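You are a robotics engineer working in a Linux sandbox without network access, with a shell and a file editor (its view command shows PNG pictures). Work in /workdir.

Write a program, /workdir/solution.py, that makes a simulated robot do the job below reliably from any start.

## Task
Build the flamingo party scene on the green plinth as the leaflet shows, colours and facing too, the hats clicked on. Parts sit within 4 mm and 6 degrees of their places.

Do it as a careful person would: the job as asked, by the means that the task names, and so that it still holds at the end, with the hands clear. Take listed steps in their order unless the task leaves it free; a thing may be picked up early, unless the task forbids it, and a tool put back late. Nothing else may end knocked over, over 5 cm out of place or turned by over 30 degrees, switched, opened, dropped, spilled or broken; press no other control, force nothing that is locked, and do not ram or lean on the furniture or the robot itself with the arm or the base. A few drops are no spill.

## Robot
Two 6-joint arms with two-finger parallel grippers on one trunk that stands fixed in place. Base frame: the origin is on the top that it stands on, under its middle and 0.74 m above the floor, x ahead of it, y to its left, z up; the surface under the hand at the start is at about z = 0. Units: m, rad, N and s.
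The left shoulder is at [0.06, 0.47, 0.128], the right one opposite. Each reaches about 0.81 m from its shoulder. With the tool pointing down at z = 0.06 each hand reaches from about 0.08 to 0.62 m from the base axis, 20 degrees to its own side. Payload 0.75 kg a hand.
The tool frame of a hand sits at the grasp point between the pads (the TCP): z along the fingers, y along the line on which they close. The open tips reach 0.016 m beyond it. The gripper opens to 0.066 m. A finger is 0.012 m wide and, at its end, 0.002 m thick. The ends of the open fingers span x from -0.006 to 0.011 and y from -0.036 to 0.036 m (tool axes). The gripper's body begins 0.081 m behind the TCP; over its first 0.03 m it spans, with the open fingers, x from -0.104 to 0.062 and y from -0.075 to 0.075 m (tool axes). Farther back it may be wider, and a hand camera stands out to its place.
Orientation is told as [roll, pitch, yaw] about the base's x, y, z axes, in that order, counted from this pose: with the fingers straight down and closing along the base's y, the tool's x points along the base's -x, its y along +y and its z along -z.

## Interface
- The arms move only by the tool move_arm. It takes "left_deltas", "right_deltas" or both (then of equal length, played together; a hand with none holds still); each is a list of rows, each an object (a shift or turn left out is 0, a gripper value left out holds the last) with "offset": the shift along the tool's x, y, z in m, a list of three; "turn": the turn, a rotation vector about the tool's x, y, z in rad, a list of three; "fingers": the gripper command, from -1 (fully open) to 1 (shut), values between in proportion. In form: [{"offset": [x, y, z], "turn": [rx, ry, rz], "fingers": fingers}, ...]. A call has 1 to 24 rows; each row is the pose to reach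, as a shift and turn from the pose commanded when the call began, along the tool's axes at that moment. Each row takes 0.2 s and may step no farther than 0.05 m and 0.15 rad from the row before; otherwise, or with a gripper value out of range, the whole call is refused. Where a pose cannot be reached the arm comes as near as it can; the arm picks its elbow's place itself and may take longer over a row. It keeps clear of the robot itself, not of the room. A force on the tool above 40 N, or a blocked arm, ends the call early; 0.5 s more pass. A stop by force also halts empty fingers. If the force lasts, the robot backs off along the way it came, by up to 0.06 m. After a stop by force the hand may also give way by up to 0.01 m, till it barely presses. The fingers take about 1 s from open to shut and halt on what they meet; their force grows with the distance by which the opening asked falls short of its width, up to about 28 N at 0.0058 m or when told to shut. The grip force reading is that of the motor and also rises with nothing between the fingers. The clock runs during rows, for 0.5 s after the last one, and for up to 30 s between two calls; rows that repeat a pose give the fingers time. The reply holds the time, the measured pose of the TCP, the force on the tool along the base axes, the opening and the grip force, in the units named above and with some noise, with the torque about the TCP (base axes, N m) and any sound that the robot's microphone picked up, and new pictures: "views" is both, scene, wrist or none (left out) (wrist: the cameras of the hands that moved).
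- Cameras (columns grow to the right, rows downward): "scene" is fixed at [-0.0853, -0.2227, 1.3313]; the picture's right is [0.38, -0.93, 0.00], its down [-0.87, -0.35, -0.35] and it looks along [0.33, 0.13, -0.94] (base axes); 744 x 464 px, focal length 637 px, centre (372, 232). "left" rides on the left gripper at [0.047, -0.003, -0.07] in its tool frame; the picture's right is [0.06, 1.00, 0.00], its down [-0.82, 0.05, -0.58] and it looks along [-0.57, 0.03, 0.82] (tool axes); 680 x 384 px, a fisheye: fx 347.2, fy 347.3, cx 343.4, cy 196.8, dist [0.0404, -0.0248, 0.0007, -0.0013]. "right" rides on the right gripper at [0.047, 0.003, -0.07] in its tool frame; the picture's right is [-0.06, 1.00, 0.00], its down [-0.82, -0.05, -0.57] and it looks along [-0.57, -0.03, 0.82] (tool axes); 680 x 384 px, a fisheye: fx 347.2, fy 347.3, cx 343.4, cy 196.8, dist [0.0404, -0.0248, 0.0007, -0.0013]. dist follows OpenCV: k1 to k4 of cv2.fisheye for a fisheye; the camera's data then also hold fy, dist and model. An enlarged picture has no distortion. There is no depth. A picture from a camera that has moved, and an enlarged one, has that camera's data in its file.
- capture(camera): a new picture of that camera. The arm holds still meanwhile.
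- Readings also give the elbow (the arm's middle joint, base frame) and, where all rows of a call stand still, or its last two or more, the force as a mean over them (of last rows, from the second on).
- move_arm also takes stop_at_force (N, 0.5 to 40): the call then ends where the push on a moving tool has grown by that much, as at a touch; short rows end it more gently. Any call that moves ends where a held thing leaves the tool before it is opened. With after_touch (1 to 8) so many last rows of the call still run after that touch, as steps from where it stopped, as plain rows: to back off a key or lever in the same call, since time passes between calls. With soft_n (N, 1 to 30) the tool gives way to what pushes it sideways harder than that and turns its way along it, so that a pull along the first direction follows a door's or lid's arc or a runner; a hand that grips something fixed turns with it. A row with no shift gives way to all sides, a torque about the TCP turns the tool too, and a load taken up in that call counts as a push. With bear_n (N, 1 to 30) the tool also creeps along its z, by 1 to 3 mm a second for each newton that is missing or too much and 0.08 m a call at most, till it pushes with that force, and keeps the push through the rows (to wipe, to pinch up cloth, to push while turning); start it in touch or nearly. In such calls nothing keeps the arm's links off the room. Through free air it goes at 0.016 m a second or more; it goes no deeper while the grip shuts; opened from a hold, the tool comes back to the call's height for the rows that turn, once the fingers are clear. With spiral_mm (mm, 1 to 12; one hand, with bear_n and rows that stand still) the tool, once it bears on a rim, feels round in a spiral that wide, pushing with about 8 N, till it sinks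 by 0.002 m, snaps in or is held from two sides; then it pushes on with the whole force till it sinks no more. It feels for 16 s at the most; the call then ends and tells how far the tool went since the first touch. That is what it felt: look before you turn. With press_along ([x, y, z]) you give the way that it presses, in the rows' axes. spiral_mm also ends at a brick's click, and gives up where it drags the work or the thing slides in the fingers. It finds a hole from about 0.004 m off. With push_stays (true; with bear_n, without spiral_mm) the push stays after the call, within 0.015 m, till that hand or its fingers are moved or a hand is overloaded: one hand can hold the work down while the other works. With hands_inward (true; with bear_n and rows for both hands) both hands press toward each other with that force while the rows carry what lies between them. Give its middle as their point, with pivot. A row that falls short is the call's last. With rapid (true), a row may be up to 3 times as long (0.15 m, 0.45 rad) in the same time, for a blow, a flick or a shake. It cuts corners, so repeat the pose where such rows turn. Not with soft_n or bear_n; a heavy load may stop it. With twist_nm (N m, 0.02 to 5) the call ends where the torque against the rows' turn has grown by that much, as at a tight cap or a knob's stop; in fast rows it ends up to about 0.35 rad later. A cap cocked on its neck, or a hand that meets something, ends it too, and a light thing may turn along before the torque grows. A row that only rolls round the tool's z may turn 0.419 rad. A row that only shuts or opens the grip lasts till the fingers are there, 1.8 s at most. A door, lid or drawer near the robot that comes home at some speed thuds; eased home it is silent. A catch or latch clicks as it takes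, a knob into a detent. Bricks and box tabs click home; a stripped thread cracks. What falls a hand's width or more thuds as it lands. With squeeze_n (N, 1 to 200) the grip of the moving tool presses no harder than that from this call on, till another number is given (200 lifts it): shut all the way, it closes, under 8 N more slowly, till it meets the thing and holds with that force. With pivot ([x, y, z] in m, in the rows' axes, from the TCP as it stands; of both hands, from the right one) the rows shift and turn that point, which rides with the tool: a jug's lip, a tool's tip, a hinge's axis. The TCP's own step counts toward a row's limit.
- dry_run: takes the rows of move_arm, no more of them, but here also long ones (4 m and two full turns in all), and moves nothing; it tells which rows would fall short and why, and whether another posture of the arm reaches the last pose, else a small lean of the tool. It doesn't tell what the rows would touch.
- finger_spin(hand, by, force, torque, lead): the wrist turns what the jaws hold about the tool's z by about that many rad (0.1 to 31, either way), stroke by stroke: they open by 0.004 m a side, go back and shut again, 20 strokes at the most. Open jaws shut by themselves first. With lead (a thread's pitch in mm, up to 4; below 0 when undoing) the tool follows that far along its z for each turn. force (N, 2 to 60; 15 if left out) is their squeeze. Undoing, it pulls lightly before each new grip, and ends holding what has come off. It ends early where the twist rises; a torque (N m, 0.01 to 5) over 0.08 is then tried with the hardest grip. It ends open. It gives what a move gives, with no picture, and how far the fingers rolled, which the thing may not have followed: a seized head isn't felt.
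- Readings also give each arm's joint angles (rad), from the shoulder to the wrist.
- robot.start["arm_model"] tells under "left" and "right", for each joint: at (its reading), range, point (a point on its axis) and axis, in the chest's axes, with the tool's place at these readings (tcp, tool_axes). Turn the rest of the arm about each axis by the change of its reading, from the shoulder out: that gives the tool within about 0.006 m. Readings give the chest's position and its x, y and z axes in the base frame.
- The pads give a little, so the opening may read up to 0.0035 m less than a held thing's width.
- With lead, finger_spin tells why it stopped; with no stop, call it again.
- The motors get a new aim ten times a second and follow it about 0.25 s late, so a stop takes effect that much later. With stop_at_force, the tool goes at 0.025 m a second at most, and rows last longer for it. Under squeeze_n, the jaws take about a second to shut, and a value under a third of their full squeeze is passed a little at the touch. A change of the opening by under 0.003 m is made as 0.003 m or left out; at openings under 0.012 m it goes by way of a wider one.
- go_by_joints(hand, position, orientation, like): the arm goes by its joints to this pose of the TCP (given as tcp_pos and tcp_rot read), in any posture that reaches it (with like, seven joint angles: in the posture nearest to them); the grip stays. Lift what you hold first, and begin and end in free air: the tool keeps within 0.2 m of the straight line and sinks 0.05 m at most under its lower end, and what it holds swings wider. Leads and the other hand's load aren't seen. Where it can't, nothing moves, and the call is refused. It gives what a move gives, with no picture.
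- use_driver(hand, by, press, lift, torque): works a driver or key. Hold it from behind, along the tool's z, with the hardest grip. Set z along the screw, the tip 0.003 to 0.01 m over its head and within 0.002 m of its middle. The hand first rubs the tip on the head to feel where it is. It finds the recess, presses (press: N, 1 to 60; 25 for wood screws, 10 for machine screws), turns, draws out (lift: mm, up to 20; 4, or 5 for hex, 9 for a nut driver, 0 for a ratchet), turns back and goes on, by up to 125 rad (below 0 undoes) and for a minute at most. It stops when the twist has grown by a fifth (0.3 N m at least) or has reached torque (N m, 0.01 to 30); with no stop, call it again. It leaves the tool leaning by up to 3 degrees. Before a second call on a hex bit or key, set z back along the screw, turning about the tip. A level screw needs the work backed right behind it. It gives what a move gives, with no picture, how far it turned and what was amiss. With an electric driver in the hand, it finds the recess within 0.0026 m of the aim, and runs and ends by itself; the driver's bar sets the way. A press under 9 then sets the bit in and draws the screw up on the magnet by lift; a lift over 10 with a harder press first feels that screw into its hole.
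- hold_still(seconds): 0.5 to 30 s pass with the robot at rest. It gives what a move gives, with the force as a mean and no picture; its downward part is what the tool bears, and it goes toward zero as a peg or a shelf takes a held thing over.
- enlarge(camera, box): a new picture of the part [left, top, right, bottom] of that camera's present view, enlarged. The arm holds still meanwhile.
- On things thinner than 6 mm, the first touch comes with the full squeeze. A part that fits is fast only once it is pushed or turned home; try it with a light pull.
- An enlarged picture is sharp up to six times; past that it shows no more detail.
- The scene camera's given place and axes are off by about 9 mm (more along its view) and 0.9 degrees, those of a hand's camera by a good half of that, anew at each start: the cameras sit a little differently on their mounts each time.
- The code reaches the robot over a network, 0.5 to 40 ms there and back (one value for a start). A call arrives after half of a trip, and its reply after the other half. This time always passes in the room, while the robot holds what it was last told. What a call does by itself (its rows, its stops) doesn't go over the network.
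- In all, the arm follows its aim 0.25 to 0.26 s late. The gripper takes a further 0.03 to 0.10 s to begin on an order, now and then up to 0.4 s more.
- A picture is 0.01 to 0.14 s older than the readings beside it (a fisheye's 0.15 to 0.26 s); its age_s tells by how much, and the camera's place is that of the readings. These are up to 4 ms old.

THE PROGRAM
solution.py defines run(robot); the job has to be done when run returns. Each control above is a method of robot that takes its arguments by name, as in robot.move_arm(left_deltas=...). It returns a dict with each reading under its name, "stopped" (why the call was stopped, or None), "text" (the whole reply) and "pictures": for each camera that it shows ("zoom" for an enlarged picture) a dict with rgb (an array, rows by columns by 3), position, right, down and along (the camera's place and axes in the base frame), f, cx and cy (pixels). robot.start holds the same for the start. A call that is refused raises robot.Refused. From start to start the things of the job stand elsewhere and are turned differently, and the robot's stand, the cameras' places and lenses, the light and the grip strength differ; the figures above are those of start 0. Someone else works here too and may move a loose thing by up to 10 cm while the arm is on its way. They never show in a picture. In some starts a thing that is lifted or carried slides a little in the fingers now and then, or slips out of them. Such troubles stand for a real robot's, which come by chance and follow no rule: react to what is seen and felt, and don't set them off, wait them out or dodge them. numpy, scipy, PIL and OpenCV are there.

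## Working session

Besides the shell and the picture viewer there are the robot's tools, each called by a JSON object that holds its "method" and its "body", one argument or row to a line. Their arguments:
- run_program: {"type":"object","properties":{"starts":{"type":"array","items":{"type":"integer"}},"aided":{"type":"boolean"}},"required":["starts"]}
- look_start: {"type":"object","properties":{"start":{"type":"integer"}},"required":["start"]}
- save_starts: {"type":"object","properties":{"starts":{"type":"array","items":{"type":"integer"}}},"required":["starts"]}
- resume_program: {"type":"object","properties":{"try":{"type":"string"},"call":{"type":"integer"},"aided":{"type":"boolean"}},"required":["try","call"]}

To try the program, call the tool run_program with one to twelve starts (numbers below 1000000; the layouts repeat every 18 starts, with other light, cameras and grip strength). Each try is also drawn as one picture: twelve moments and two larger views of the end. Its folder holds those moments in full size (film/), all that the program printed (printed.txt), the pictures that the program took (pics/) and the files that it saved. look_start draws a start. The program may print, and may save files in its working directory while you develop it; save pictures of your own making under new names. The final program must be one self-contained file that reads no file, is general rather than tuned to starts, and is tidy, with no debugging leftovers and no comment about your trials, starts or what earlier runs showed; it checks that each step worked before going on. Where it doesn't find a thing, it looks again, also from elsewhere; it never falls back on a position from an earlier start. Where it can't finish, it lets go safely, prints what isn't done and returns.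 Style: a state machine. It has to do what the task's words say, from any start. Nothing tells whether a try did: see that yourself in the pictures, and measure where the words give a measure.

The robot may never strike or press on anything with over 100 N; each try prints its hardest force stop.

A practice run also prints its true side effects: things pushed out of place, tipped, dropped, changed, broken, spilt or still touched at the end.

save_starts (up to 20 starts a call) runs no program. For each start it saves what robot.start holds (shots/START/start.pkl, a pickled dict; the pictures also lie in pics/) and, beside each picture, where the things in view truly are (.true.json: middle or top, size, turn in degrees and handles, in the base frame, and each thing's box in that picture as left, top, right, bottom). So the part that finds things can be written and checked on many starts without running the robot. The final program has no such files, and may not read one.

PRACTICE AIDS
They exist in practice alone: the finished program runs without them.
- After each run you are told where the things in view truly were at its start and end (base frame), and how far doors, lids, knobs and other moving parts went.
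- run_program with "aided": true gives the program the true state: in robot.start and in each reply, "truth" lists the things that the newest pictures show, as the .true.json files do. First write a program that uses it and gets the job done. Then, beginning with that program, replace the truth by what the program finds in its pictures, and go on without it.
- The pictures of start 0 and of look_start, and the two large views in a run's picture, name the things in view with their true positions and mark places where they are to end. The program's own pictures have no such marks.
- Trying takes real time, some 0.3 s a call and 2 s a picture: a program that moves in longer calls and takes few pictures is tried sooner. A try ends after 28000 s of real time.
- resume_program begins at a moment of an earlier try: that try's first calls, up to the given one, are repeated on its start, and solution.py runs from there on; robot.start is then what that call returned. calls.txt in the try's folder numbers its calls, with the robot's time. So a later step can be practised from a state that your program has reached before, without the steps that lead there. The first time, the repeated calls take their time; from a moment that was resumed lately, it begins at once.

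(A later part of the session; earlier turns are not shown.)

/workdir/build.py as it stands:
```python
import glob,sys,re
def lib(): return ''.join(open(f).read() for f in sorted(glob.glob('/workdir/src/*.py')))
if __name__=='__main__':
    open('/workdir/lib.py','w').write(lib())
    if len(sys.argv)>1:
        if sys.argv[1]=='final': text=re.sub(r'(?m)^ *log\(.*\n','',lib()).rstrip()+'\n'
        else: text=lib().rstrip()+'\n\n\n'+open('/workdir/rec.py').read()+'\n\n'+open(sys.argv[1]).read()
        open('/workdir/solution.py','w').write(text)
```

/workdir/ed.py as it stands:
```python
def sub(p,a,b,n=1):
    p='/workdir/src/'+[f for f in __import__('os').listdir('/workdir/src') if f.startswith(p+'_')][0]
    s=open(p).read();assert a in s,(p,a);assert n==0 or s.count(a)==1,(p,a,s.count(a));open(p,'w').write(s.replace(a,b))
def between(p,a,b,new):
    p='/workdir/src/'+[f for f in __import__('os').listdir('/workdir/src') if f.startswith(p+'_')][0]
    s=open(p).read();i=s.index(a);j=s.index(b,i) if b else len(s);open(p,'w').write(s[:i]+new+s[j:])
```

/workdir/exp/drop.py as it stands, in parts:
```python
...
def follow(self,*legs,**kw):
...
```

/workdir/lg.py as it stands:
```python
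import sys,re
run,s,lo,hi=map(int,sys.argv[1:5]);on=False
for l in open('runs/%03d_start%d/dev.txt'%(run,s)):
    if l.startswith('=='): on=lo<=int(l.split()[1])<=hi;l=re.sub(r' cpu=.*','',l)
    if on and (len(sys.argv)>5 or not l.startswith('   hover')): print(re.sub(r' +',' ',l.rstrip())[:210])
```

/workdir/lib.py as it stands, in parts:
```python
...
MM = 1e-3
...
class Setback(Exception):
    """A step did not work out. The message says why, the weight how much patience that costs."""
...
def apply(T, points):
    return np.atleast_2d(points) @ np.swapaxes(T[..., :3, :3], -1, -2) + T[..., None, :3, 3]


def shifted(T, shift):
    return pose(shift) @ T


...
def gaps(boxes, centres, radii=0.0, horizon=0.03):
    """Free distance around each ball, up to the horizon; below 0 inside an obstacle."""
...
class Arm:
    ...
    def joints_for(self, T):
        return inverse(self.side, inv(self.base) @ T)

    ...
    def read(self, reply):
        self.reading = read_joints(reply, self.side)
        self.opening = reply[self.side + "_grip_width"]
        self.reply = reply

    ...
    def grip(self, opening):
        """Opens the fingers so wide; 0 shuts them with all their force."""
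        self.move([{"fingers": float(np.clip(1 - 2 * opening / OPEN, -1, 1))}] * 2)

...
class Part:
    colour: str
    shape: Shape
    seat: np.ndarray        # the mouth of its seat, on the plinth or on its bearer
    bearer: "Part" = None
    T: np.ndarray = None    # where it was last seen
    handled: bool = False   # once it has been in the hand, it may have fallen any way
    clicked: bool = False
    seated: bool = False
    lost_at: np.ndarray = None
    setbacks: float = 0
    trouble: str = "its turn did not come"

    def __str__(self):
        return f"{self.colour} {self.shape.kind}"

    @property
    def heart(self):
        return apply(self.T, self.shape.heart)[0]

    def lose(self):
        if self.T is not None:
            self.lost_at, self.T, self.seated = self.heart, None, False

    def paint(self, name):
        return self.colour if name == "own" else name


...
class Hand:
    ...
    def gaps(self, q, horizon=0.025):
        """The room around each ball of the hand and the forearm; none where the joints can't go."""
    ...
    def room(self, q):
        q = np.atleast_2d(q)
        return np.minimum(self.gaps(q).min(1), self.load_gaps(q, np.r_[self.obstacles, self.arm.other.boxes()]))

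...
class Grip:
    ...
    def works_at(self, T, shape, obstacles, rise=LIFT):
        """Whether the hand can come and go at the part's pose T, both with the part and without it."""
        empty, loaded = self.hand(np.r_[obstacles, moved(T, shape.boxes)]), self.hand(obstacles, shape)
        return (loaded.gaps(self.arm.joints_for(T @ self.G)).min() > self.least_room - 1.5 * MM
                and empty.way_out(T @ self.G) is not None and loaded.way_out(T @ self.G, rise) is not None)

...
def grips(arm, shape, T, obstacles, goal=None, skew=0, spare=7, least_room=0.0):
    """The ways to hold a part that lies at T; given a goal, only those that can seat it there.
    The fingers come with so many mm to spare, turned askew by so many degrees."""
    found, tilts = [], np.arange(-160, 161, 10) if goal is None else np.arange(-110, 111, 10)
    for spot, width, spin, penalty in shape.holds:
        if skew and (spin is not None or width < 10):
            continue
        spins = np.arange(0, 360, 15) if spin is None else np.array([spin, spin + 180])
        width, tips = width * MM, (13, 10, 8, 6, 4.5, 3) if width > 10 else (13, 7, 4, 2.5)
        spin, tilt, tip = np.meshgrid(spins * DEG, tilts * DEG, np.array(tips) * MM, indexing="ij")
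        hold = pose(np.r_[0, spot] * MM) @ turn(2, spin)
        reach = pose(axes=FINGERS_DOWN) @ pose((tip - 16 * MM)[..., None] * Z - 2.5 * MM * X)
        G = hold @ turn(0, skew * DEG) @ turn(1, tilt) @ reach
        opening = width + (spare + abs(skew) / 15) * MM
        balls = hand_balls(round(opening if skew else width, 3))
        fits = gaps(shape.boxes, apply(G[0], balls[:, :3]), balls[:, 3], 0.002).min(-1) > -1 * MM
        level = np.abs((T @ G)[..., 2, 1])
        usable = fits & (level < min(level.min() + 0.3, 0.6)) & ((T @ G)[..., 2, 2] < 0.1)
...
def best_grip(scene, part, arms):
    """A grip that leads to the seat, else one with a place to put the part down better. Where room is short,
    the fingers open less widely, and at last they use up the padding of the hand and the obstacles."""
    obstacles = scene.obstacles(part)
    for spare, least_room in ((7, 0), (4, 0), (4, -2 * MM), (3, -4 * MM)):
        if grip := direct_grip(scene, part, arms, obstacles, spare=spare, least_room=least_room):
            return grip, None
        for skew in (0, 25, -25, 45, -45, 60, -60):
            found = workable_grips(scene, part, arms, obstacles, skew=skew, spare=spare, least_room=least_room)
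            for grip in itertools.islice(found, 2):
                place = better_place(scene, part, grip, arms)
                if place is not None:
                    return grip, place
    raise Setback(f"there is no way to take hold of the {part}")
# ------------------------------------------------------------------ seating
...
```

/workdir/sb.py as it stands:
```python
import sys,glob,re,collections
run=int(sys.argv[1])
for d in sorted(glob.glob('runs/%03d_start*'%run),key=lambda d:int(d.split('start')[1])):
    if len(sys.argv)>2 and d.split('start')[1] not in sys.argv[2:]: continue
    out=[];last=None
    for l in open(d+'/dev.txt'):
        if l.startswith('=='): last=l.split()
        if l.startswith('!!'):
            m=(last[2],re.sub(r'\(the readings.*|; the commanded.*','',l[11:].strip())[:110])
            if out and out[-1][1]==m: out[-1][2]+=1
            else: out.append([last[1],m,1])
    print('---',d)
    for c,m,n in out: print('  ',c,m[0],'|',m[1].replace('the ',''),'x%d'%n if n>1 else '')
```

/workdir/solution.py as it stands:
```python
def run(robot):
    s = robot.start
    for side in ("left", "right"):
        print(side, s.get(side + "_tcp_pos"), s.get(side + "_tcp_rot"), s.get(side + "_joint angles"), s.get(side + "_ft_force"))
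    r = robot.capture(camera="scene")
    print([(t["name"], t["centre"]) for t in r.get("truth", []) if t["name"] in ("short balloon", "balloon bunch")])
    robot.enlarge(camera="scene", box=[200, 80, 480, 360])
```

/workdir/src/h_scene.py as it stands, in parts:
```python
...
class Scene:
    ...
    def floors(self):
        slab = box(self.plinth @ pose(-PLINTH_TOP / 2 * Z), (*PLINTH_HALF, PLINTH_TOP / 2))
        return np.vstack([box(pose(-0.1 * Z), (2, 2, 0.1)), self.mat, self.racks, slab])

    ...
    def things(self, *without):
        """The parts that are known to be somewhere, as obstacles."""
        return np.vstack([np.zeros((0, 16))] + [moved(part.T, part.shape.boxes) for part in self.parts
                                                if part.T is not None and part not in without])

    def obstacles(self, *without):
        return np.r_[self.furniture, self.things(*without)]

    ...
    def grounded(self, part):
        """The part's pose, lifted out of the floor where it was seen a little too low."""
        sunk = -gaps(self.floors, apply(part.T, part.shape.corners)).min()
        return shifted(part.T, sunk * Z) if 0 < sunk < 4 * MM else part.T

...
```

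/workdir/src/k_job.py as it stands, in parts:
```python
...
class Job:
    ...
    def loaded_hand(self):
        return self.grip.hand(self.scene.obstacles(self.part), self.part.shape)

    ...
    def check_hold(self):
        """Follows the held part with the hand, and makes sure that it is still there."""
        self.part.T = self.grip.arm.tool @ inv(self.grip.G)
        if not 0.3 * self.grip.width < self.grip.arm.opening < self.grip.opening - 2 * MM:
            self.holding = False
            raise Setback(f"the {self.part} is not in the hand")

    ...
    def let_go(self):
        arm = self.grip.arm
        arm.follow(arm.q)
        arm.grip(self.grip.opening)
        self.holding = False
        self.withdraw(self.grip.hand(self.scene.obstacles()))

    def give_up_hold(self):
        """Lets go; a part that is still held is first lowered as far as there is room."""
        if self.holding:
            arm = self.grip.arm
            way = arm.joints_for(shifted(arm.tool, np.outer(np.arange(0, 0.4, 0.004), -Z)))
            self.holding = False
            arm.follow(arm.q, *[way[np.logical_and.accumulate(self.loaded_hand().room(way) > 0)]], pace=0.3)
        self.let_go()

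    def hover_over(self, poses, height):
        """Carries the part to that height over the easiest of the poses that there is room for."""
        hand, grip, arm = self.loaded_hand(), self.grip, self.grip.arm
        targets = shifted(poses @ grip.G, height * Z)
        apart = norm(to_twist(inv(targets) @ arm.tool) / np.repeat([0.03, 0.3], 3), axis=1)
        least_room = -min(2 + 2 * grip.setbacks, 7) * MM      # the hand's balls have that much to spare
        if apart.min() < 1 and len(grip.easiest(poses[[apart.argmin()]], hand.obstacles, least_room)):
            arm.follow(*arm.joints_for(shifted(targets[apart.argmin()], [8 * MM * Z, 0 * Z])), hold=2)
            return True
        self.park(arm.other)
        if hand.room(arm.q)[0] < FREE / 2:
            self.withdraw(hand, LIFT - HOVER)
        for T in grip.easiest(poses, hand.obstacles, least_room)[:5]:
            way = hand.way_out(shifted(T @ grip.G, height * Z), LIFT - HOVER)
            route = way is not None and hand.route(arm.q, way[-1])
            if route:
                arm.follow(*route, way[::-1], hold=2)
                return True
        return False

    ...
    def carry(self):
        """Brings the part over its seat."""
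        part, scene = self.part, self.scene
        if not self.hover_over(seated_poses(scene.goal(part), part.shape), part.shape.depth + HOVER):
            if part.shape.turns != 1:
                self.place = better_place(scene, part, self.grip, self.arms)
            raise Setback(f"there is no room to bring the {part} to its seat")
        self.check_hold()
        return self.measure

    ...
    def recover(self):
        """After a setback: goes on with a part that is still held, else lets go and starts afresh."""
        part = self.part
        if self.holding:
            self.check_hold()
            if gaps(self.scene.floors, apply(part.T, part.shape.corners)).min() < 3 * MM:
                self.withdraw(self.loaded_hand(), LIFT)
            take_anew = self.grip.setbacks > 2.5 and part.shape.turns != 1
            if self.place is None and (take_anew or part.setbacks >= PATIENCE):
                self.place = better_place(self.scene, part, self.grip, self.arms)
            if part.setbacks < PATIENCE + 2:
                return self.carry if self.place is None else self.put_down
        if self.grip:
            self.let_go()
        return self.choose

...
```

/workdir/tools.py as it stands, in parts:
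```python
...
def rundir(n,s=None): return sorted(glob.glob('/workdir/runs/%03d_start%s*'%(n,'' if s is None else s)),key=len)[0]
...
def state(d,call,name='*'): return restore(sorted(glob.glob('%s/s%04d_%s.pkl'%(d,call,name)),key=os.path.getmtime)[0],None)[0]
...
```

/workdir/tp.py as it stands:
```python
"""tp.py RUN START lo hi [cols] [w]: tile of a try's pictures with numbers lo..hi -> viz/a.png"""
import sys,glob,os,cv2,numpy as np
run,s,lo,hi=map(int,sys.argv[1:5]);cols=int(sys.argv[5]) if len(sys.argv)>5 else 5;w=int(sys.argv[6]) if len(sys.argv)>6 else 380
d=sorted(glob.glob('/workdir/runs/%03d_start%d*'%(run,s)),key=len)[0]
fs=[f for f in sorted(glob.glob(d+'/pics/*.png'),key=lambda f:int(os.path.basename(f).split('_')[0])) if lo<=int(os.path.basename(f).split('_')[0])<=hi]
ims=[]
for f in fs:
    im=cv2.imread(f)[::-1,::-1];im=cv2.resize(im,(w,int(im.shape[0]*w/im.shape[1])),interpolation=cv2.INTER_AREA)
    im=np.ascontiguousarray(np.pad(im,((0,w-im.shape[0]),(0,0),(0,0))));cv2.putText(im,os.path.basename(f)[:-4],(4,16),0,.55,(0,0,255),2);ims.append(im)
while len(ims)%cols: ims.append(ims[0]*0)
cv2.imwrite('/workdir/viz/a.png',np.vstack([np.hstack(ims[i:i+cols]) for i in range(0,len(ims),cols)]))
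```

```bash
cd /workdir && cat > e10.py <<'EOF'
from ed import *
between('k','    def give_up_hold(self):','    def hover_over(self','''    def give_up_hold(self):
        """Lets go; a part that is still held is first lowered as far as there is room."""
        arm = self.grip.arm
        if self.holding:
            self.holding = False
            way = arm.joints_for(shifted(arm.tool, np.outer(np.arange(0, 0.4, 0.006), -Z)))
            way = way[np.logical_and.accumulate(self.loaded_hand().room(way) > 0)]
            if len(way):
                arm.follow(way, hold=2)
                self.check_hold()
        self.let_go()

''')
sub('k','''        if self.grip:
            self.let_go()
''','''        if self.grip:
            self.give_up_hold()
''',0)
EOF
python3 e10.py; python3 sb.py 29 62 64 65 66 70; cat exp/drop.py; cat > t1.py <<'EOF'
from tools import *
for s in (62,65,66,70):
    d=rundir(29,s);t=open(d+'/dev.txt').read()
    i=t.index('there is no way to take hold');call=int(re.findall(r'== (\d+) plan',t[:i])[-1])
    job=state(d,call,'plan');p=job.part;S=job.scene;T=S.grounded(p)
    print(s,call,p,1000*p.heart,'normal',p.T[:3,0],'up',p.T[:3,2],'lowest corner gap',1000*gaps(S.floors,apply(p.T,p.shape.corners)).min(),'things',1000*gaps(np.r_[S.things(p),S.surroundings],apply(p.T,p.shape.corners),horizon=.2).min(),'floors2',1000*gaps(S.floors[2:],apply(p.T,p.shape.corners),horizon=.2).min())
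    ob=S.obstacles(p)
    for spare,lr in ((7,0),(4,-.002),(3,-.004)):
        gs=[g for a in job.arms for g in grips(a,p.shape,T,ob,spare=spare,least_room=lr)]
        gs.sort(key=lambda g:g.cost)
        print('   ',spare,lr,len(gs),[(round(g.cost,1),g.G[:3,2].round(1),g.works_at(T,p.shape,ob)) for g in gs[:3]])
EOF
export OMP_NUM_THREADS=1 OPENBLAS_NUM_THREADS=1; python3 t1.py
```

```text
--- runs/029_start62
   202 carry | dropped on purpose 
   206 recover | yellow bunch is not in hand 
   210 locate | yellow bunch is not where it was 
   227 plan | there is no way to take hold of yellow bunch x5
   512 measure | teal hat has moved in fingers 
--- runs/029_start64
   162 insert | pink bunch did not find its way in 
   236 carry | dropped on purpose 
   242 measure | purple bunch has moved in fingers x3
   259 carry | there is no room to bring purple bunch to its seat x7
--- runs/029_start65
   183 insert | yellow bunch did not find its way in 
   373 carry | dropped on purpose 
   377 recover | orange flamingo is not in hand 
   381 locate | orange flamingo is not where it was 
   397 plan | there is no way to take hold of orange flamingo x5
--- runs/029_start66
   181 insert | yellow bunch did not find its way in 
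   447 carry | dropped on purpose 
   451 recover | pink flamingo is not in hand 
   461 plan | there is no way to take hold of pink flamingo x6
--- runs/029_start70
   153 insert | pink bunch did not find its way in x2
   493 carry | dropped on purpose 
   497 recover | pink flamingo is not in hand 
   501 locate | pink flamingo is not where it was 
   517 plan | there is no way to take hold of pink flamingo x5
   713 insert | pale backdrop did not find its way in x2
   791 release | yellow tall balloon was not seen in its seat 
START=int(os.getcwd().split('start')[-1].split('_')[0]);DR=np.random.default_rng(START)
PLAN={0:['pink bunch','teal hat'],1:['orange flamingo'],2:['yellow bunch'],3:['pink flamingo'],4:['purple bunch'],
      5:['orange flamingo'],6:['pink flamingo'],7:['teal hat'],8:['pink short balloon','yellow hat'],
      9:['orange flamingo'],10:['pink flamingo'],11:['yellow short balloon','purple short balloon']}[START%12]
DEAF=[START%12 in (7,11)];_click=Landing.click_home
def click_home(self):
    if DEAF[0]:
        DEAF[0]=False;log('SKIP CLICK',self.arm.heard_snap);return False
    return _click(self)
Landing.click_home=click_home
JOB=[None];_follow=Arm.follow
def follow(self,*legs,**kw):
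    j=JOB[0]
    if j and j.holding and j.grip.arm is self and self.robot.tag=='carry' and str(j.part) in PLAN:
        PLAN.remove(str(j.part));aims=[];send=self.send;self.send=lambda a:aims.extend(a);_follow(self,*legs,**kw);del self.send
        k=[1,int(len(aims)*DR.uniform(.1,.9)),len(aims)][DR.integers(3)];self.send(np.array(aims[:max(k,1)]))
        log('DROP',str(j.part),k,len(aims),1000*self.tool[:3,3])
        self.grip(j.grip.width+.02);self.move([{}]*2);self.grip(0);self.aim=None
        raise Setback('dropped on purpose')
    _follow(self,*legs,**kw)
Arm.follow=follow
def main(robot):
    job=JOB[0]=Job(robot);state=job.survey
    while state:
        try: state=step(job,state,robot)
        except Setback as s:
            log('!! SETBACK',s);state=job.after(s)
        except (ValueError, IndexError, cv2.error) as e:
            log('!! SETBACK EXC',repr(e),traceback.format_exc());state=job.after(Setback(f"a reckoning failed: {e}"))
        if job.setbacks>25 and state and not job.finishing: state=job.finish
    if job.scene: save((job,'choose',CALLS[0]),'s%04d_end.pkl'%CALLS[0]);log('END setbacks %.1f'%job.setbacks)
    print([str(p) for p in job.scene.parts if p.setbacks and not p.seated])
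62 227 yellow bunch [300.47   4.66  29.2 ] normal [ 0.01 -0.01  1.  ] up [ 0.98 -0.2  -0.01] lowest corner gap 0.8357624 things 4.6261325 floors2 0.8357624
    7 0 0 []
    4 -0.002 0 []
    3 -0.004 5 [(np.float64(21.2), array([-1. ,  0. ,  0.2]), True), (np.float64(21.5), array([-0.9,  0. ,  0.5]), True), (np.float64(22.5), array([-1.,  0., -0.]), True)]
65 397 orange flamingo [392.68  49.25   8.61] normal [ 0.  0. -1.] up [-0.44 -0.9  -0.  ] lowest corner gap 0.5522361 things 50.944057 floors2 4.8496203
    7 0 0 []
    4 -0.002 3 [(np.float64(15.2), array([ 1.,  0., -0.]), True), (np.float64(16.0), array([1. , 0. , 0.2]), True), (np.float64(16.3), array([ 1. ,  0. , -0.2]), True)]
    3 -0.004 15 [(np.float64(15.2), array([ 1.,  0., -0.]), True), (np.float64(16.0), array([1. , 0. , 0.2]), True), (np.float64(16.2), array([ 1. ,  0. , -0.2]), True)]
66 461 pink flamingo [441.73 116.07  24.61] normal [-0.  0.  1.] up [ 0.01 -1.    0.  ] lowest corner gap 0.55114555 things 3.9869082 floors2 0.55114555
    7 0 0 []
    4 -0.002 0 []
    3 -0.004 0 []
70 517 pink flamingo [400.58 102.73  22.15] normal [-0.   -0.23  0.97] up [ 0.09 -0.97 -0.23] lowest corner gap 0.68131113 things 12.406918 floors2 0.68131113
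    7 0 1 [(np.float64(13.1), array([-0.9,  0. , -0.3]), False)]
    4 -0.002 6 [(np.float64(13.0), array([-1. ,  0. , -0.2]), True), (np.float64(13.0), array([-0.9,  0. , -0.3]), False), (np.float64(13.4), array([-1. ,  0. , -0.2]), True)]
    3 -0.004 8 [(np.float64(12.9), array([-1. ,  0. , -0.2]), True), (np.float64(13.0), array([-0.9,  0. , -0.3]), False), (np.float64(13.3), array([-1. ,  0. , -0.2]), True)]
```

```bash
cd /workdir && cat > e10.py <<'EOF'
from ed import *
sub('i','''        width, tips = width * MM, (13, 10, 8, 6, 4.5, 3) if width > 10 else (13, 7, 4, 2.5)
''','''        tips = (13, 7, 4, 2.5) if width < 10 else (7, 3, 1.5, 0, -1) if shape.turns == 1 else (13, 10, 8, 6, 4.5, 3)
        width = width * MM
''')
EOF
python3 e10.py; cat > t1.py <<'EOF'
from tools import *
for s in (62,65,66,70):
    d=rundir(29,s);t=open(d+'/dev.txt').read()
    i=t.index('there is no way to take hold');call=int(re.findall(r'== (\d+) plan',t[:i])[-1])
    job=state(d,call,'plan');p=job.part;S=job.scene;T=S.grounded(p);p.setbacks=0
    ob=S.obstacles(p);print(s,p)
    for spare,lr in ((7,0),(4,0),(4,-.002),(3,-.004)):
        gs=[g for a in job.arms for g in grips(a,p.shape,T,ob,spare=spare,least_room=lr)]
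        gs.sort(key=lambda g:g.cost)
        print('   ',spare,lr,len(gs),[(round(float(g.cost),1),g.G[:3,2].round(1),g.works_at(T,p.shape,ob)) for g in gs[:3]],'steep',sum(g.G[2,2]<-.45 for g in gs))
    t=time.time()
    try:
        g,place=best_grip(S,p,job.arms);print('  BEST',g.arm.side,g.cost,g.G[:3,2],1000*apply(g.G,[.0025,0,.016]),g.least_room,None if place is None else (place[:3,3],place[:3,2]),time.time()-t)
    except Setback as e: print('  ',e,time.time()-t)
EOF
export OMP_NUM_THREADS=1 OPENBLAS_NUM_THREADS=1; python3 t1.py
```

```text
62 yellow bunch
    7 0 0 [] steep 0
    4 0 0 [] steep 0
    4 -0.002 1 [(18.3, array([-0.9,  0. ,  0.5]), True)] steep 0
    3 -0.004 23 [(18.2, array([-0.9,  0. ,  0.5]), True), (18.4, array([-0.9,  0. ,  0.3]), True), (18.6, array([-1. ,  0. ,  0.2]), True)] steep 0
  BEST left 18.34876007396095 [-0.87  0.    0.5 ] [[ 0.87 -0.   23.  ]] -0.002 (array([ 0.12, -0.13,  0.  ]), array([-0., -1.,  0.])) 0.7583155632019043
65 orange flamingo
    7 0 12 [(12.7, array([1. , 0. , 0.2]), True), (12.7, array([ 1.,  0., -0.]), True), (12.8, array([ 1.,  0., -0.]), True)] steep 0
    4 0 12 [(12.7, array([1. , 0. , 0.2]), True), (12.7, array([ 1.,  0., -0.]), True), (12.7, array([ 1.,  0., -0.]), True)] steep 0
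    4 -0.002 20 [(12.7, array([1. , 0. , 0.2]), True), (12.7, array([ 1.,  0., -0.]), True), (12.7, array([ 1.,  0., -0.]), True)] steep 0
    3 -0.004 30 [(12.7, array([1. , 0. , 0.2]), True), (12.7, array([ 1.,  0., -0.]), True), (12.7, array([ 1.,  0., -0.]), True)] steep 3
  BEST left 12.695673608381618 [0.98 0.   0.17] [[-0.98 -1.41 31.43]] 0 (array([0.12, 0.14, 0.  ]), array([ 0., -1.,  0.])) 0.9441013336181641
66 pink flamingo
    7 0 0 [] steep 0
    4 0 0 [] steep 0
    4 -0.002 1 [(15.9, array([-0.6,  0. , -0.8]), True)] steep 1
    3 -0.004 2 [(15.5, array([-0.6,  0. , -0.8]), True), (18.2, array([-0.6,  0. , -0.8]), True)] steep 2
  BEST right 15.87577723388729 [-0.64  0.   -0.77] [[ 0.64 -1.6  34.77]] -0.002 (array([ 0.12, -0.2 ,  0.  ]), array([0., 0., 1.])) 1.7499339580535889
70 pink flamingo
    7 0 6 [(13.1, array([-0.9,  0. , -0.3]), False), (13.1, array([-0.9,  0. , -0.3]), False), (13.2, array([-0.9,  0. , -0.3]), False)] steep 0
    4 0 8 [(13.0, array([-0.9,  0. , -0.3]), False), (13.0, array([-1. ,  0. , -0.2]), True), (13.0, array([-1. ,  0. , -0.2]), True)] steep 0
    4 -0.002 8 [(13.0, array([-0.9,  0. , -0.3]), False), (13.0, array([-1. ,  0. , -0.2]), True), (13.0, array([-1. ,  0. , -0.2]), True)] steep 0
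    3 -0.004 10 [(12.9, array([-1. ,  0. , -0.2]), True), (12.9, array([-1. ,  0. , -0.2]), True), (13.0, array([-0.9,  0. , -0.3]), False)] steep 0
  BEST left 13.51871003908095 [-0.98  0.   -0.17] [[ 0.  -1.6 34. ]] 0 (array([0.09, 0.33, 0.  ]), array([ 0.5 , -0.87,  0.  ])) 0.44318270683288574
```

```bash
cd /workdir && python3 lg.py 29 64 225 275 | head -70; ls runs/029_start64/pics | grep png | awk -F_ '$1>=235 && $1<=290' | tr '\n' ' '; python3 tp.py 29 64 240 290 6 320
```

```text
== 229 plan purple bunch t=399
grip left [-0. -4.45 18.78] [-0. -0.34 -0.94] 11.0 1.981 False
== 229 approach purple bunch t=399
approach 0.923 0.967 [ 0.53 -0.34 0.67]
== 233 grasp purple bunch t=408
grasp error [ 0.4 0.31 0.42 3.9 5.79 -0.85]
width 0.003 29.8
== 236 carry purple bunch t=413
DROP purple bunch 17 17 [ 258.8 -106.88 71.15]
!! SETBACK dropped on purpose
== 240 recover purple bunch t=420
== 240 carry purple bunch t=420
== 242 measure purple bunch t=423
in hand [ 1.24 15.56 -11.13 418.46 -52.18 18.71] 0.362 0 plinth [303.58 -41.88] 9.799
!! SETBACK the purple bunch has moved in the fingers
== 247 recover purple bunch t=442
== 248 carry purple bunch t=445
== 250 measure purple bunch t=453
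in hand [ -1.14 -4.86 -0.77 -115.07 49.3 -16.16] 0.545 0 plinth [303.53 -42.11] 11.444
!! SETBACK the purple bunch has moved in the fingers
== 254 recover purple bunch t=461
== 254 carry purple bunch t=461
== 255 measure purple bunch t=464
in hand [ 0.27 10.25 3.42 305.33 6.3 -14.18] 0.383 0 plinth [304.18 -42.31] 9.85
!! SETBACK the purple bunch has moved in the fingers
== 259 recover purple bunch t=470
== 259 carry purple bunch t=470
!! SETBACK there is no room to bring the purple bunch to its seat
== 260 recover purple bunch t=474
== 260 carry purple bunch t=474
!! SETBACK there is no room to bring the purple bunch to its seat
== 260 recover purple bunch t=474
== 260 carry purple bunch t=474
!! SETBACK there is no room to bring the purple bunch to its seat
== 260 recover purple bunch t=474
== 260 carry purple bunch t=474
!! SETBACK there is no room to bring the purple bunch to its seat
== 260 recover purple bunch t=474
== 260 carry purple bunch t=474
!! SETBACK there is no room to bring the purple bunch to its seat
== 260 recover purple bunch t=474
== 260 carry purple bunch t=474
!! SETBACK there is no room to bring the purple bunch to its seat
== 260 recover purple bunch t=474
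== 260 carry purple bunch t=474
!! SETBACK there is no room to bring the purple bunch to its seat
== 260 recover purple bunch t=474
== 260 put_down purple bunch t=474
== 265 choose purple bunch t=485
== 265 locate pink short balloon t=485
found pink short balloon 0.849 [ 491.77 -292.17 18.24] [-0.36 0.91 0.2 ]
== 271 plan pink short balloon t=499
grip right [ 3.94 -0. 36.19] [ 0.98 -0. 0.17] 12.0 5.658 True
== 271 approach pink short balloon t=499
approach 0.929 0.913 [ 1.01 0.11 -0.07]
== 275 grasp pink short balloon t=510
grasp error [-1.24 -0.8 0.94 -0.58 -0.27 2.62]
width 0.003 30.1
241_zoom.png 243_zoom.png 256_zoom.png 263_zoom.png 265_zoom.png 269_zoom.png 282_zoom.png 285_zoom.png 290_zoom.png 
```

View /workdir/viz/a.png

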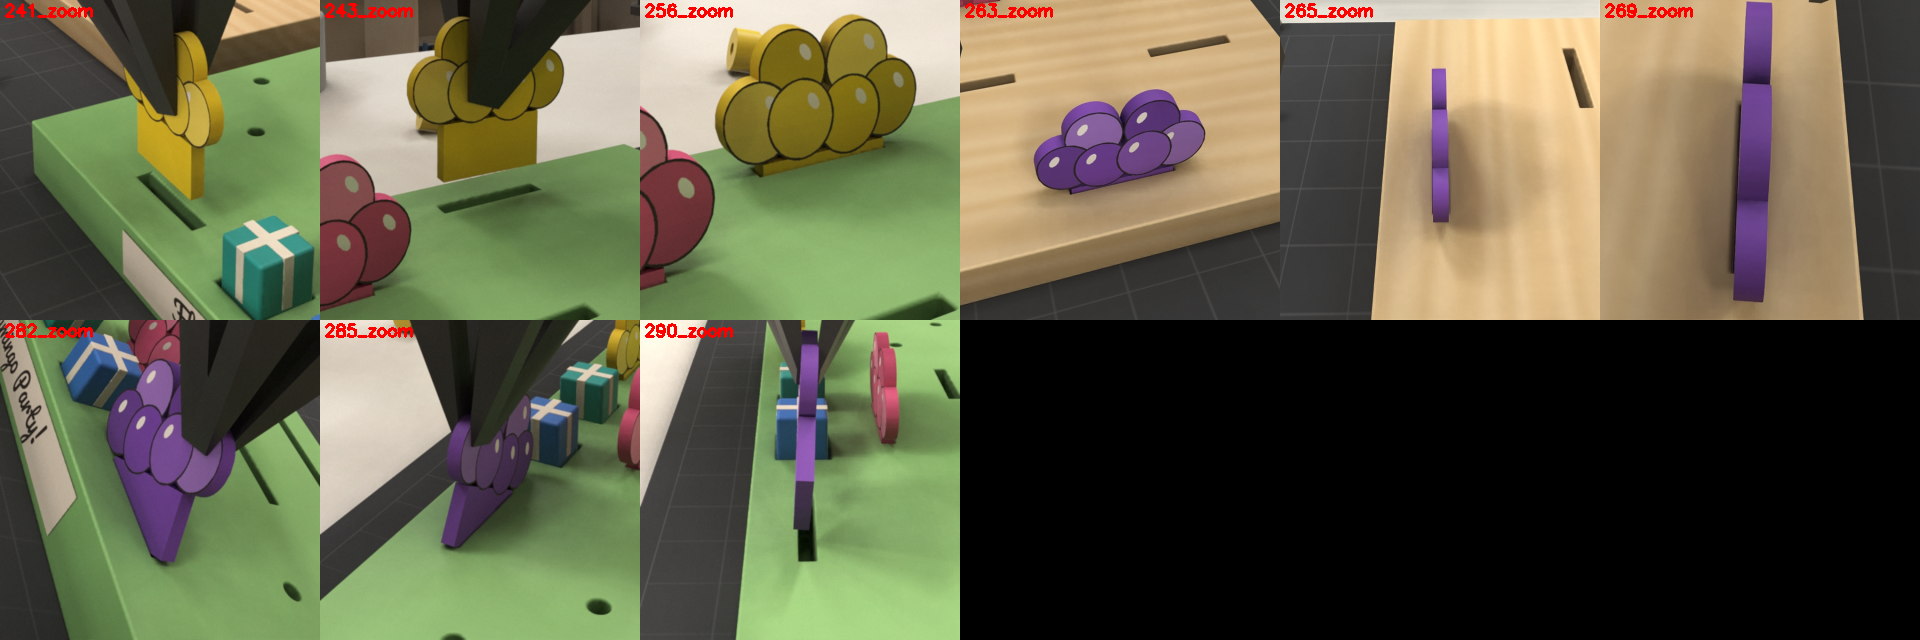

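```bash
cd /workdir && cat > e10.py <<'EOF'
from ed import *
sub('k','''            if part.shape.turns != 1:
                self.place = better_place''','''            if part.shape.turns != 1 or self.grip.setbacks > 2.5:   # a flat part may topple when it is put down
                self.place = better_place''')
EOF
python3 e10.py; cat > t1.py <<'EOF'
from tools import *
for s in (62,65,66,70):
    d=rundir(29,s);t=open(d+'/dev.txt').read()
    i=t.index('there is no way to take hold');call=int(re.findall(r'== (\d+) plan',t[:i])[-1])
    job=state(d,call,'plan');p=job.part;S=job.scene;p.setbacks=0;print(s,p)
    for k in range(4):
        t=time.time()
        try: g,place=best_grip(S,p,job.arms)
        except Setback as e: print('  ',e);break
        print('  ',g.arm.side,round(g.cost,1),g.G[:3,2],1000*apply(g.G,[.0025,0,.016]),g.least_room,g.width,None if place is None else (place[:3,3],place[:3,2]),'%.1fs'%(time.time()-t))
        if place is None: break
        p.T=place
EOF
export OMP_NUM_THREADS=1 OPENBLAS_NUM_THREADS=1; python3 t1.py
```

```text
62 yellow bunch
   left 18.3 [-0.87  0.    0.5 ] [[ 0.87 -0.   23.  ]] -0.002 0.048 (array([ 0.12, -0.13,  0.  ]), array([-0., -1.,  0.])) 0.7s
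   right 12.5 [-1.  0. -0.] [[ 1.   0.  23.5]] 0 0.048 (array([ 0.17, -0.22,  0.  ]), array([-0.5 , -0.87,  0.  ])) 0.5s
   right 12.5 [-1.  0. -0.] [[ 1.   0.  23.5]] 0 0.048 (array([ 0.17, -0.22,  0.  ]), array([-0.5 , -0.87,  0.  ])) 0.5s
   right 12.5 [-1.  0. -0.] [[ 1.   0.  23.5]] 0 0.048 (array([ 0.17, -0.22,  0.  ]), array([-0.5 , -0.87,  0.  ])) 0.5s
65 orange flamingo
   left 12.7 [0.98 0.   0.17] [[-0.98 -1.41 31.43]] 0 0.0132 (array([0.12, 0.14, 0.  ]), array([ 0., -1.,  0.])) 0.9s
   left 12.5 [ 1.  0. -0.] [[-1.   -1.41 31.6 ]] 0 0.0132 (array([0.12, 0.14, 0.  ]), array([ 0., -1.,  0.])) 0.9s
   left 12.5 [ 1.  0. -0.] [[-1.   -1.41 31.6 ]] 0 0.0132 (array([0.12, 0.14, 0.  ]), array([ 0., -1.,  0.])) 0.9s
   left 12.5 [ 1.  0. -0.] [[-1.   -1.41 31.6 ]] 0 0.0132 (array([0.12, 0.14, 0.  ]), array([ 0., -1.,  0.])) 0.9s
66 pink flamingo
   right 15.9 [-0.64  0.   -0.77] [[ 0.64 -1.6  34.77]] -0.002 0.015 (array([ 0.12, -0.2 ,  0.  ]), array([0., 0., 1.])) 1.7s
   right 1.3 [-0.   -0.17 -0.98] [[-0.   -4.26 49.2 ]] 0 0.004 None 0.2s
70 pink flamingo
   left 13.5 [-0.98  0.   -0.17] [[ 0.  -1.6 34. ]] 0 0.015 (array([0.09, 0.33, 0.  ]), array([ 0.5 , -0.87,  0.  ])) 0.4s
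   left 9.5 [-0.87  0.   -0.5 ] [[ 0.87 -1.6  34.5 ]] 0 0.015 (array([0.09, 0.33, 0.  ]), array([ 0.5 , -0.87,  0.  ])) 0.3s
   left 9.5 [-0.87  0.   -0.5 ] [[ 0.87 -1.6  34.5 ]] 0 0.015 (array([0.09, 0.33, 0.  ]), array([ 0.5 , -0.87,  0.  ])) 0.3s
   left 9.5 [-0.87  0.   -0.5 ] [[ 0.87 -1.6  34.5 ]] 0 0.015 (array([0.09, 0.33, 0.  ]), array([ 0.5 , -0.87,  0.  ])) 0.3s
```

```bash
cd /workdir && cat > e10.py <<'EOF'
from ed import *
sub('i','''        tips = (13, 7, 4, 2.5) if width < 10 else (7, 3, 1.5, 0, -1) if shape.turns == 1 else (13, 10, 8, 6, 4.5, 3)
        width = width * MM
''','''        width, tips = width * MM, (13, 10, 8, 6, 4.5, 3) if width > 10 else (13, 7, 4, 2.5)
''')
sub('f','''    clicked: bool = False
''','''    put_downs: int = 0
    clicked: bool = False
''')
sub('k','''        self.check_hold()
        self.let_go()
        return self.choose
''','''        self.check_hold()
        self.let_go()
        self.part.put_downs += 1
        if self.part.put_downs > 2 and not self.finishing:
            raise Setback(f"the {self.part} had to be put down again and again")
        return self.choose
''')
EOF
python3 e10.py; python3 build.py; python3 lint.py; diff -r bak/029 src; export OMP_NUM_THREADS=1 OPENBLAS_NUM_THREADS=1; (python3 mc2.py 0 600 2 > p1.txt 2>&1 &) ; (python3 mc2.py 1 600 2 > p2.txt 2>&1 &); sleep 240; cat p1.txt p2.txt | awk '{print $2}' | sort | uniq -c; grep -v "\[\] 0" p1.txt p2.txt | cut -c1-250 | head -20
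```

```text
unused globals ['run']
unused attrs []
unknown attrs ['Refused', 'cache', 'capture', 'enlarge', 'start', 'x']
long lines []
diff -r bak/029/d_arm.py src/d_arm.py
30a31,35
>     def can_take(self, q):
>         """Whether the joints can take these angles. One that has come to rest beyond its limit may stay there."""
>         low, high = np.minimum(JOINTS_LOW, self.reading - 0.002), np.maximum(JOINTS_HIGH, self.reading + 0.002)
>         return ((q - self.offsets > low) & (q - self.offsets < high)).all(-1)
> 
diff -r bak/029/e_plinth.py src/e_plinth.py
149a150,165
> def match_top(views, plinth):
>     """The pose near the given one in which the edges and openings of the plinth's top fit the views' green."""
>     cell, trials = 1.5 * MM, []
>     x, y = np.meshgrid(np.arange(-140, 141) * cell, np.arange(-180, 181) * cell, indexing="ij")
>     top = (np.abs(x) < PLINTH_HALF[0]) & (np.abs(y) < PLINTH_HALF[1])
>     for u, v, length, width in np.r_[SLOTS, np.c_[HOLES, np.full(HOLES.shape, HOLE_RADIUS)]]:
>         top &= (np.abs(x - u) > length) | (np.abs(y - v) > width)
>     top = top[90:-90, 85:-85].astype("f4")
>     pattern = cv2.GaussianBlur(top, None, 1) - 0.9 * cv2.GaussianBlur(top, None, 3)
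>     for T in plinth @ turn(2, np.arange(-40, 40.1, 1.25) * DEG):
>         seen, green = votes(views, apply(T, np.dstack([x, y, 0 * x])), bit("green")).astype("f4")
>         match = cv2.filter2D(2 * green - seen, -1, pattern, borderType=cv2.BORDER_CONSTANT)
>         trials.append((match.max(), T @ pose((x.flat[match.argmax()], y.flat[match.argmax()], 0))))
>     return max(trials, key=lambda trial: trial[0])[1]
> 
> 
diff -r bak/029/f_shapes.py src/f_shapes.py
158a159
>     put_downs: int = 0
diff -r bak/029/h_scene.py src/h_scene.py
230,242c230,233
<         """Finds the plinth by its rims where it was; else where it takes in most of the green in the views."""
<         if self.register(views) == len(views):
<             return True
<         cell, before, best = 2 * MM, self.plinth, (0, self.plinth)
<         x, y = np.meshgrid(np.arange(-0.18, 0.18, cell), np.arange(-0.25, 0.25, cell), indexing="ij")
<         for T in self.plinth @ turn(2, np.arange(-30, 31, 2) * DEG):
<             seen, green = votes(views, apply(T, np.dstack([x, y, 0 * x])), bit("green"))
<             greenness = (green > 1) * (green / np.maximum(seen, 1))
<             filled = ndimage.uniform_filter(greenness, np.round(2 * PLINTH_HALF / cell))
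<             i = filled.argmax()
<             best = max(best, (filled.max(), T @ pose((x.flat[i], y.flat[i], 0))), key=lambda b: b[0])
<         self.move_plinth(best[1])
<         found = self.register(views, 0.55) == len(views)
---
>         """Looks for a plinth that has been pushed aside. It is found if its rims show in two of the views."""
>         before = self.plinth
>         self.move_plinth(match_top(views, before))
>         found = self.register(views, 0.55) > 1
diff -r bak/029/i_planning.py src/i_planning.py
22c22
<         able = joint_room(q - self.arm.offsets) > 0
---
>         able = self.arm.can_take(q)
64a65
>         """Whether the straight way in joint space is free. From an end that is a little tight, the room must grow."""
67,68c68,70
<         from_end = np.minimum(np.arange(count), np.arange(count)[::-1])
<         return (room > np.minimum(FREE, min(room[0], room[-1]) - 2 * MM + 1.5 * MM * from_end))[1:-1].all()
---
>         first, last = np.where(room > -FREE, room, 0)[[0, -1]]
>         growth = 1.5 * MM * np.arange(count) - 2 * MM
>         return (room > np.minimum(first + growth, last + growth[::-1]).clip(None, FREE))[1:-1].all()
281,282d282
< 
< 
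diff -r bak/029/k_job.py src/k_job.py
95a96,107
>     def give_up_hold(self):
>         """Lets go; a part that is still held is first lowered as far as there is room."""
>         arm = self.grip.arm
>         if self.holding:
>             self.holding = False
>             way = arm.joints_for(shifted(arm.tool, np.outer(np.arange(0, 0.4, 0.006), -Z)))
>             way = way[np.logical_and.accumulate(self.loaded_hand().room(way) > 0)]
>             if len(way):
>                 arm.follow(way, hold=2)
>                 self.check_hold()
>         self.let_go()
> 
264a277,279
>         self.part.put_downs += 1
>         if self.part.put_downs > 2 and not self.finishing:
>             raise Setback(f"the {self.part} had to be put down again and again")
271c286
<             if part.shape.turns != 1:
---
>             if part.shape.turns != 1 or self.grip.setbacks > 2.5:   # a flat part may topple when it is put down
301,302c316,318
<         """The hand with the part makes way, and the other one looks where the plinth has got to."""
<         arm = self.grip.arm
---
>         """The hand with the part makes way, and the other one looks where the plinth has got to.
>         Without it the job ends: the hands could not even keep clear of it."""
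>         arm, views = self.grip.arm, []
307,308c323,329
<         found = self.scene.find_plinth(self.look_from_above(arm.other, self.scene.plinth[:3, 3], 0.15))
<         raise Setback("the plinth had to be looked for" if found else "the plinth was not found")
---
>         for _ in range(3):
>             views += self.look_from_above(arm.other, self.scene.plinth[:3, 3], 0.15)
>             self.shunned += [view.eye for view in views[-2:]]
>             if self.scene.find_plinth(views):
>                 raise Setback("the plinth had to be looked for")
>         self.part.trouble = "the plinth was not found"
>         return self.finish
370c391
<             self.let_go()
---
>             self.give_up_hold()
400c421
<             self.let_go()
---
>             self.give_up_hold()
      1 FAIL
    385 OK
p2.txt:175 FAIL [ 392. -244.   32.] 53s ['approach: the right arm found no free path', 'approach: the right arm found no free path', 'approach: the right arm found no free path'] 8
```

```bash
cd /workdir
python3 build.py final; cat p1.txt p2.txt | awk '{print $2}' | sort | uniq -c; grep -v "\[\] 0" p1.txt p2.txt | cut -c1-250 | head -20; cat mc.py
```

```text
      1 FAIL
    599 OK
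p1.txt:520 OK [ 497. -324.   10.] 3s ['put_down: the pink short balloon had to be put down again and again'] 1
p2.txt:175 FAIL [ 392. -244.   32.] 53s ['approach: the right arm found no free path', 'approach: the right arm found no free path', 'approach: the right arm found no free path'] 8
from tools import *
data=pickle.load(open('cache/loose.pkl','rb'));K=kit()
def floor(S,p):
    z=np.arange(0.04,-0.001,-0.0005);pts=np.c_[np.tile(p[:2],(len(z),1)),z];return z[np.argmax(gaps(S.floors,pts)<=1e-4)]
def sample(S,p,R,sig):
    pool=[apply(T,p.shape.heart)[0] for i,k,T in data if K[k].shape.kind==p.shape.kind]
    while True:
        h=pool[R.integers(len(pool))]+np.r_[R.normal(0,sig,2),0];yaw=R.uniform(0,2*np.pi);f=floor(S,h);sh=p.shape
        if sh.kind=='present':
            lying=R.random()<.2;h[2]=f+(.008 if lying else .013);T=pose(h)@turn(2,yaw)@turn(1,np.pi/2*lying)@pose(-sh.heart)
        elif sh.kind=='hat': h[2]=f+.0082;T=pose(h)@turn(2,yaw)@turn(1,103*DEG)@pose(-sh.heart)
        else:
            h[2]=f+.0104;ff=floor(S,h-heading(yaw)*.06)+.0025;T=pose(h)@turn(2,yaw)@turn(1,np.pi/2-np.arcsin((h[2]-ff)/.062))@pose(-sh.heart)
        b=apply(T,sh.balls[:,:3]);r=sh.balls[:,3]
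        if gaps(S.floors[[0,-1]],b,r).min()>-.0025 and gaps(S.floors,b,r).min()>-.0025 and gaps(S.things(p),b,r).min()>.004 and gaps(S.surroundings,b,r).min()>0 and gaps(S.floors[-1:],b,r).min()>.003:
            return S.tidied(sh,T,[])
def case(n,sig=.02):
    R=np.random.default_rng(n);i=n%18
    if i not in C: 
        A,V,S,tr=scene_of(i);C[i]=(A,S,[p.T for p in S.parts])
    A,S,Ts=C[i];arms=list(A.values())
    for a in arms: a.reading=rest_joints(a)-a.offsets
    k=R.choice([0,1,5,6,7,8,11,12])
    for j,p in enumerate(S.parts): p.T,p.seated,p.setbacks=(S.goal(p),True,0) if j<k else (Ts[j],False,0)
    p=S.parts[k];p.T=sample(S,p,R,sig);return S,p,arms
def solve(S,p,arms):
    out=''
    for _ in range(3):
        try: g,pl=best_grip(S,p,arms)
        except Setback: return out+'NOGRIP'
        tag=('T%d'%(-1000*g.least_room) if g.least_room else 'S' if g.opening-g.width<.0069 else '')
        if pl is None: return out+'direct'+tag
        p.T=pl;out+='via'+tag+'-'
    return out+'LOOP'
C={}
if __name__=='__main__':
    for n in range(*map(int,sys.argv[1:4])):
        S,p,arms=case(n);h=p.heart*1000;z=p.T[:3,2];t=time.time();r=solve(S,p,arms)
        print(n,p.shape.kind.split()[-1],r,h.round(),z,'%.0fs'%(time.time()-t),flush=True)
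```

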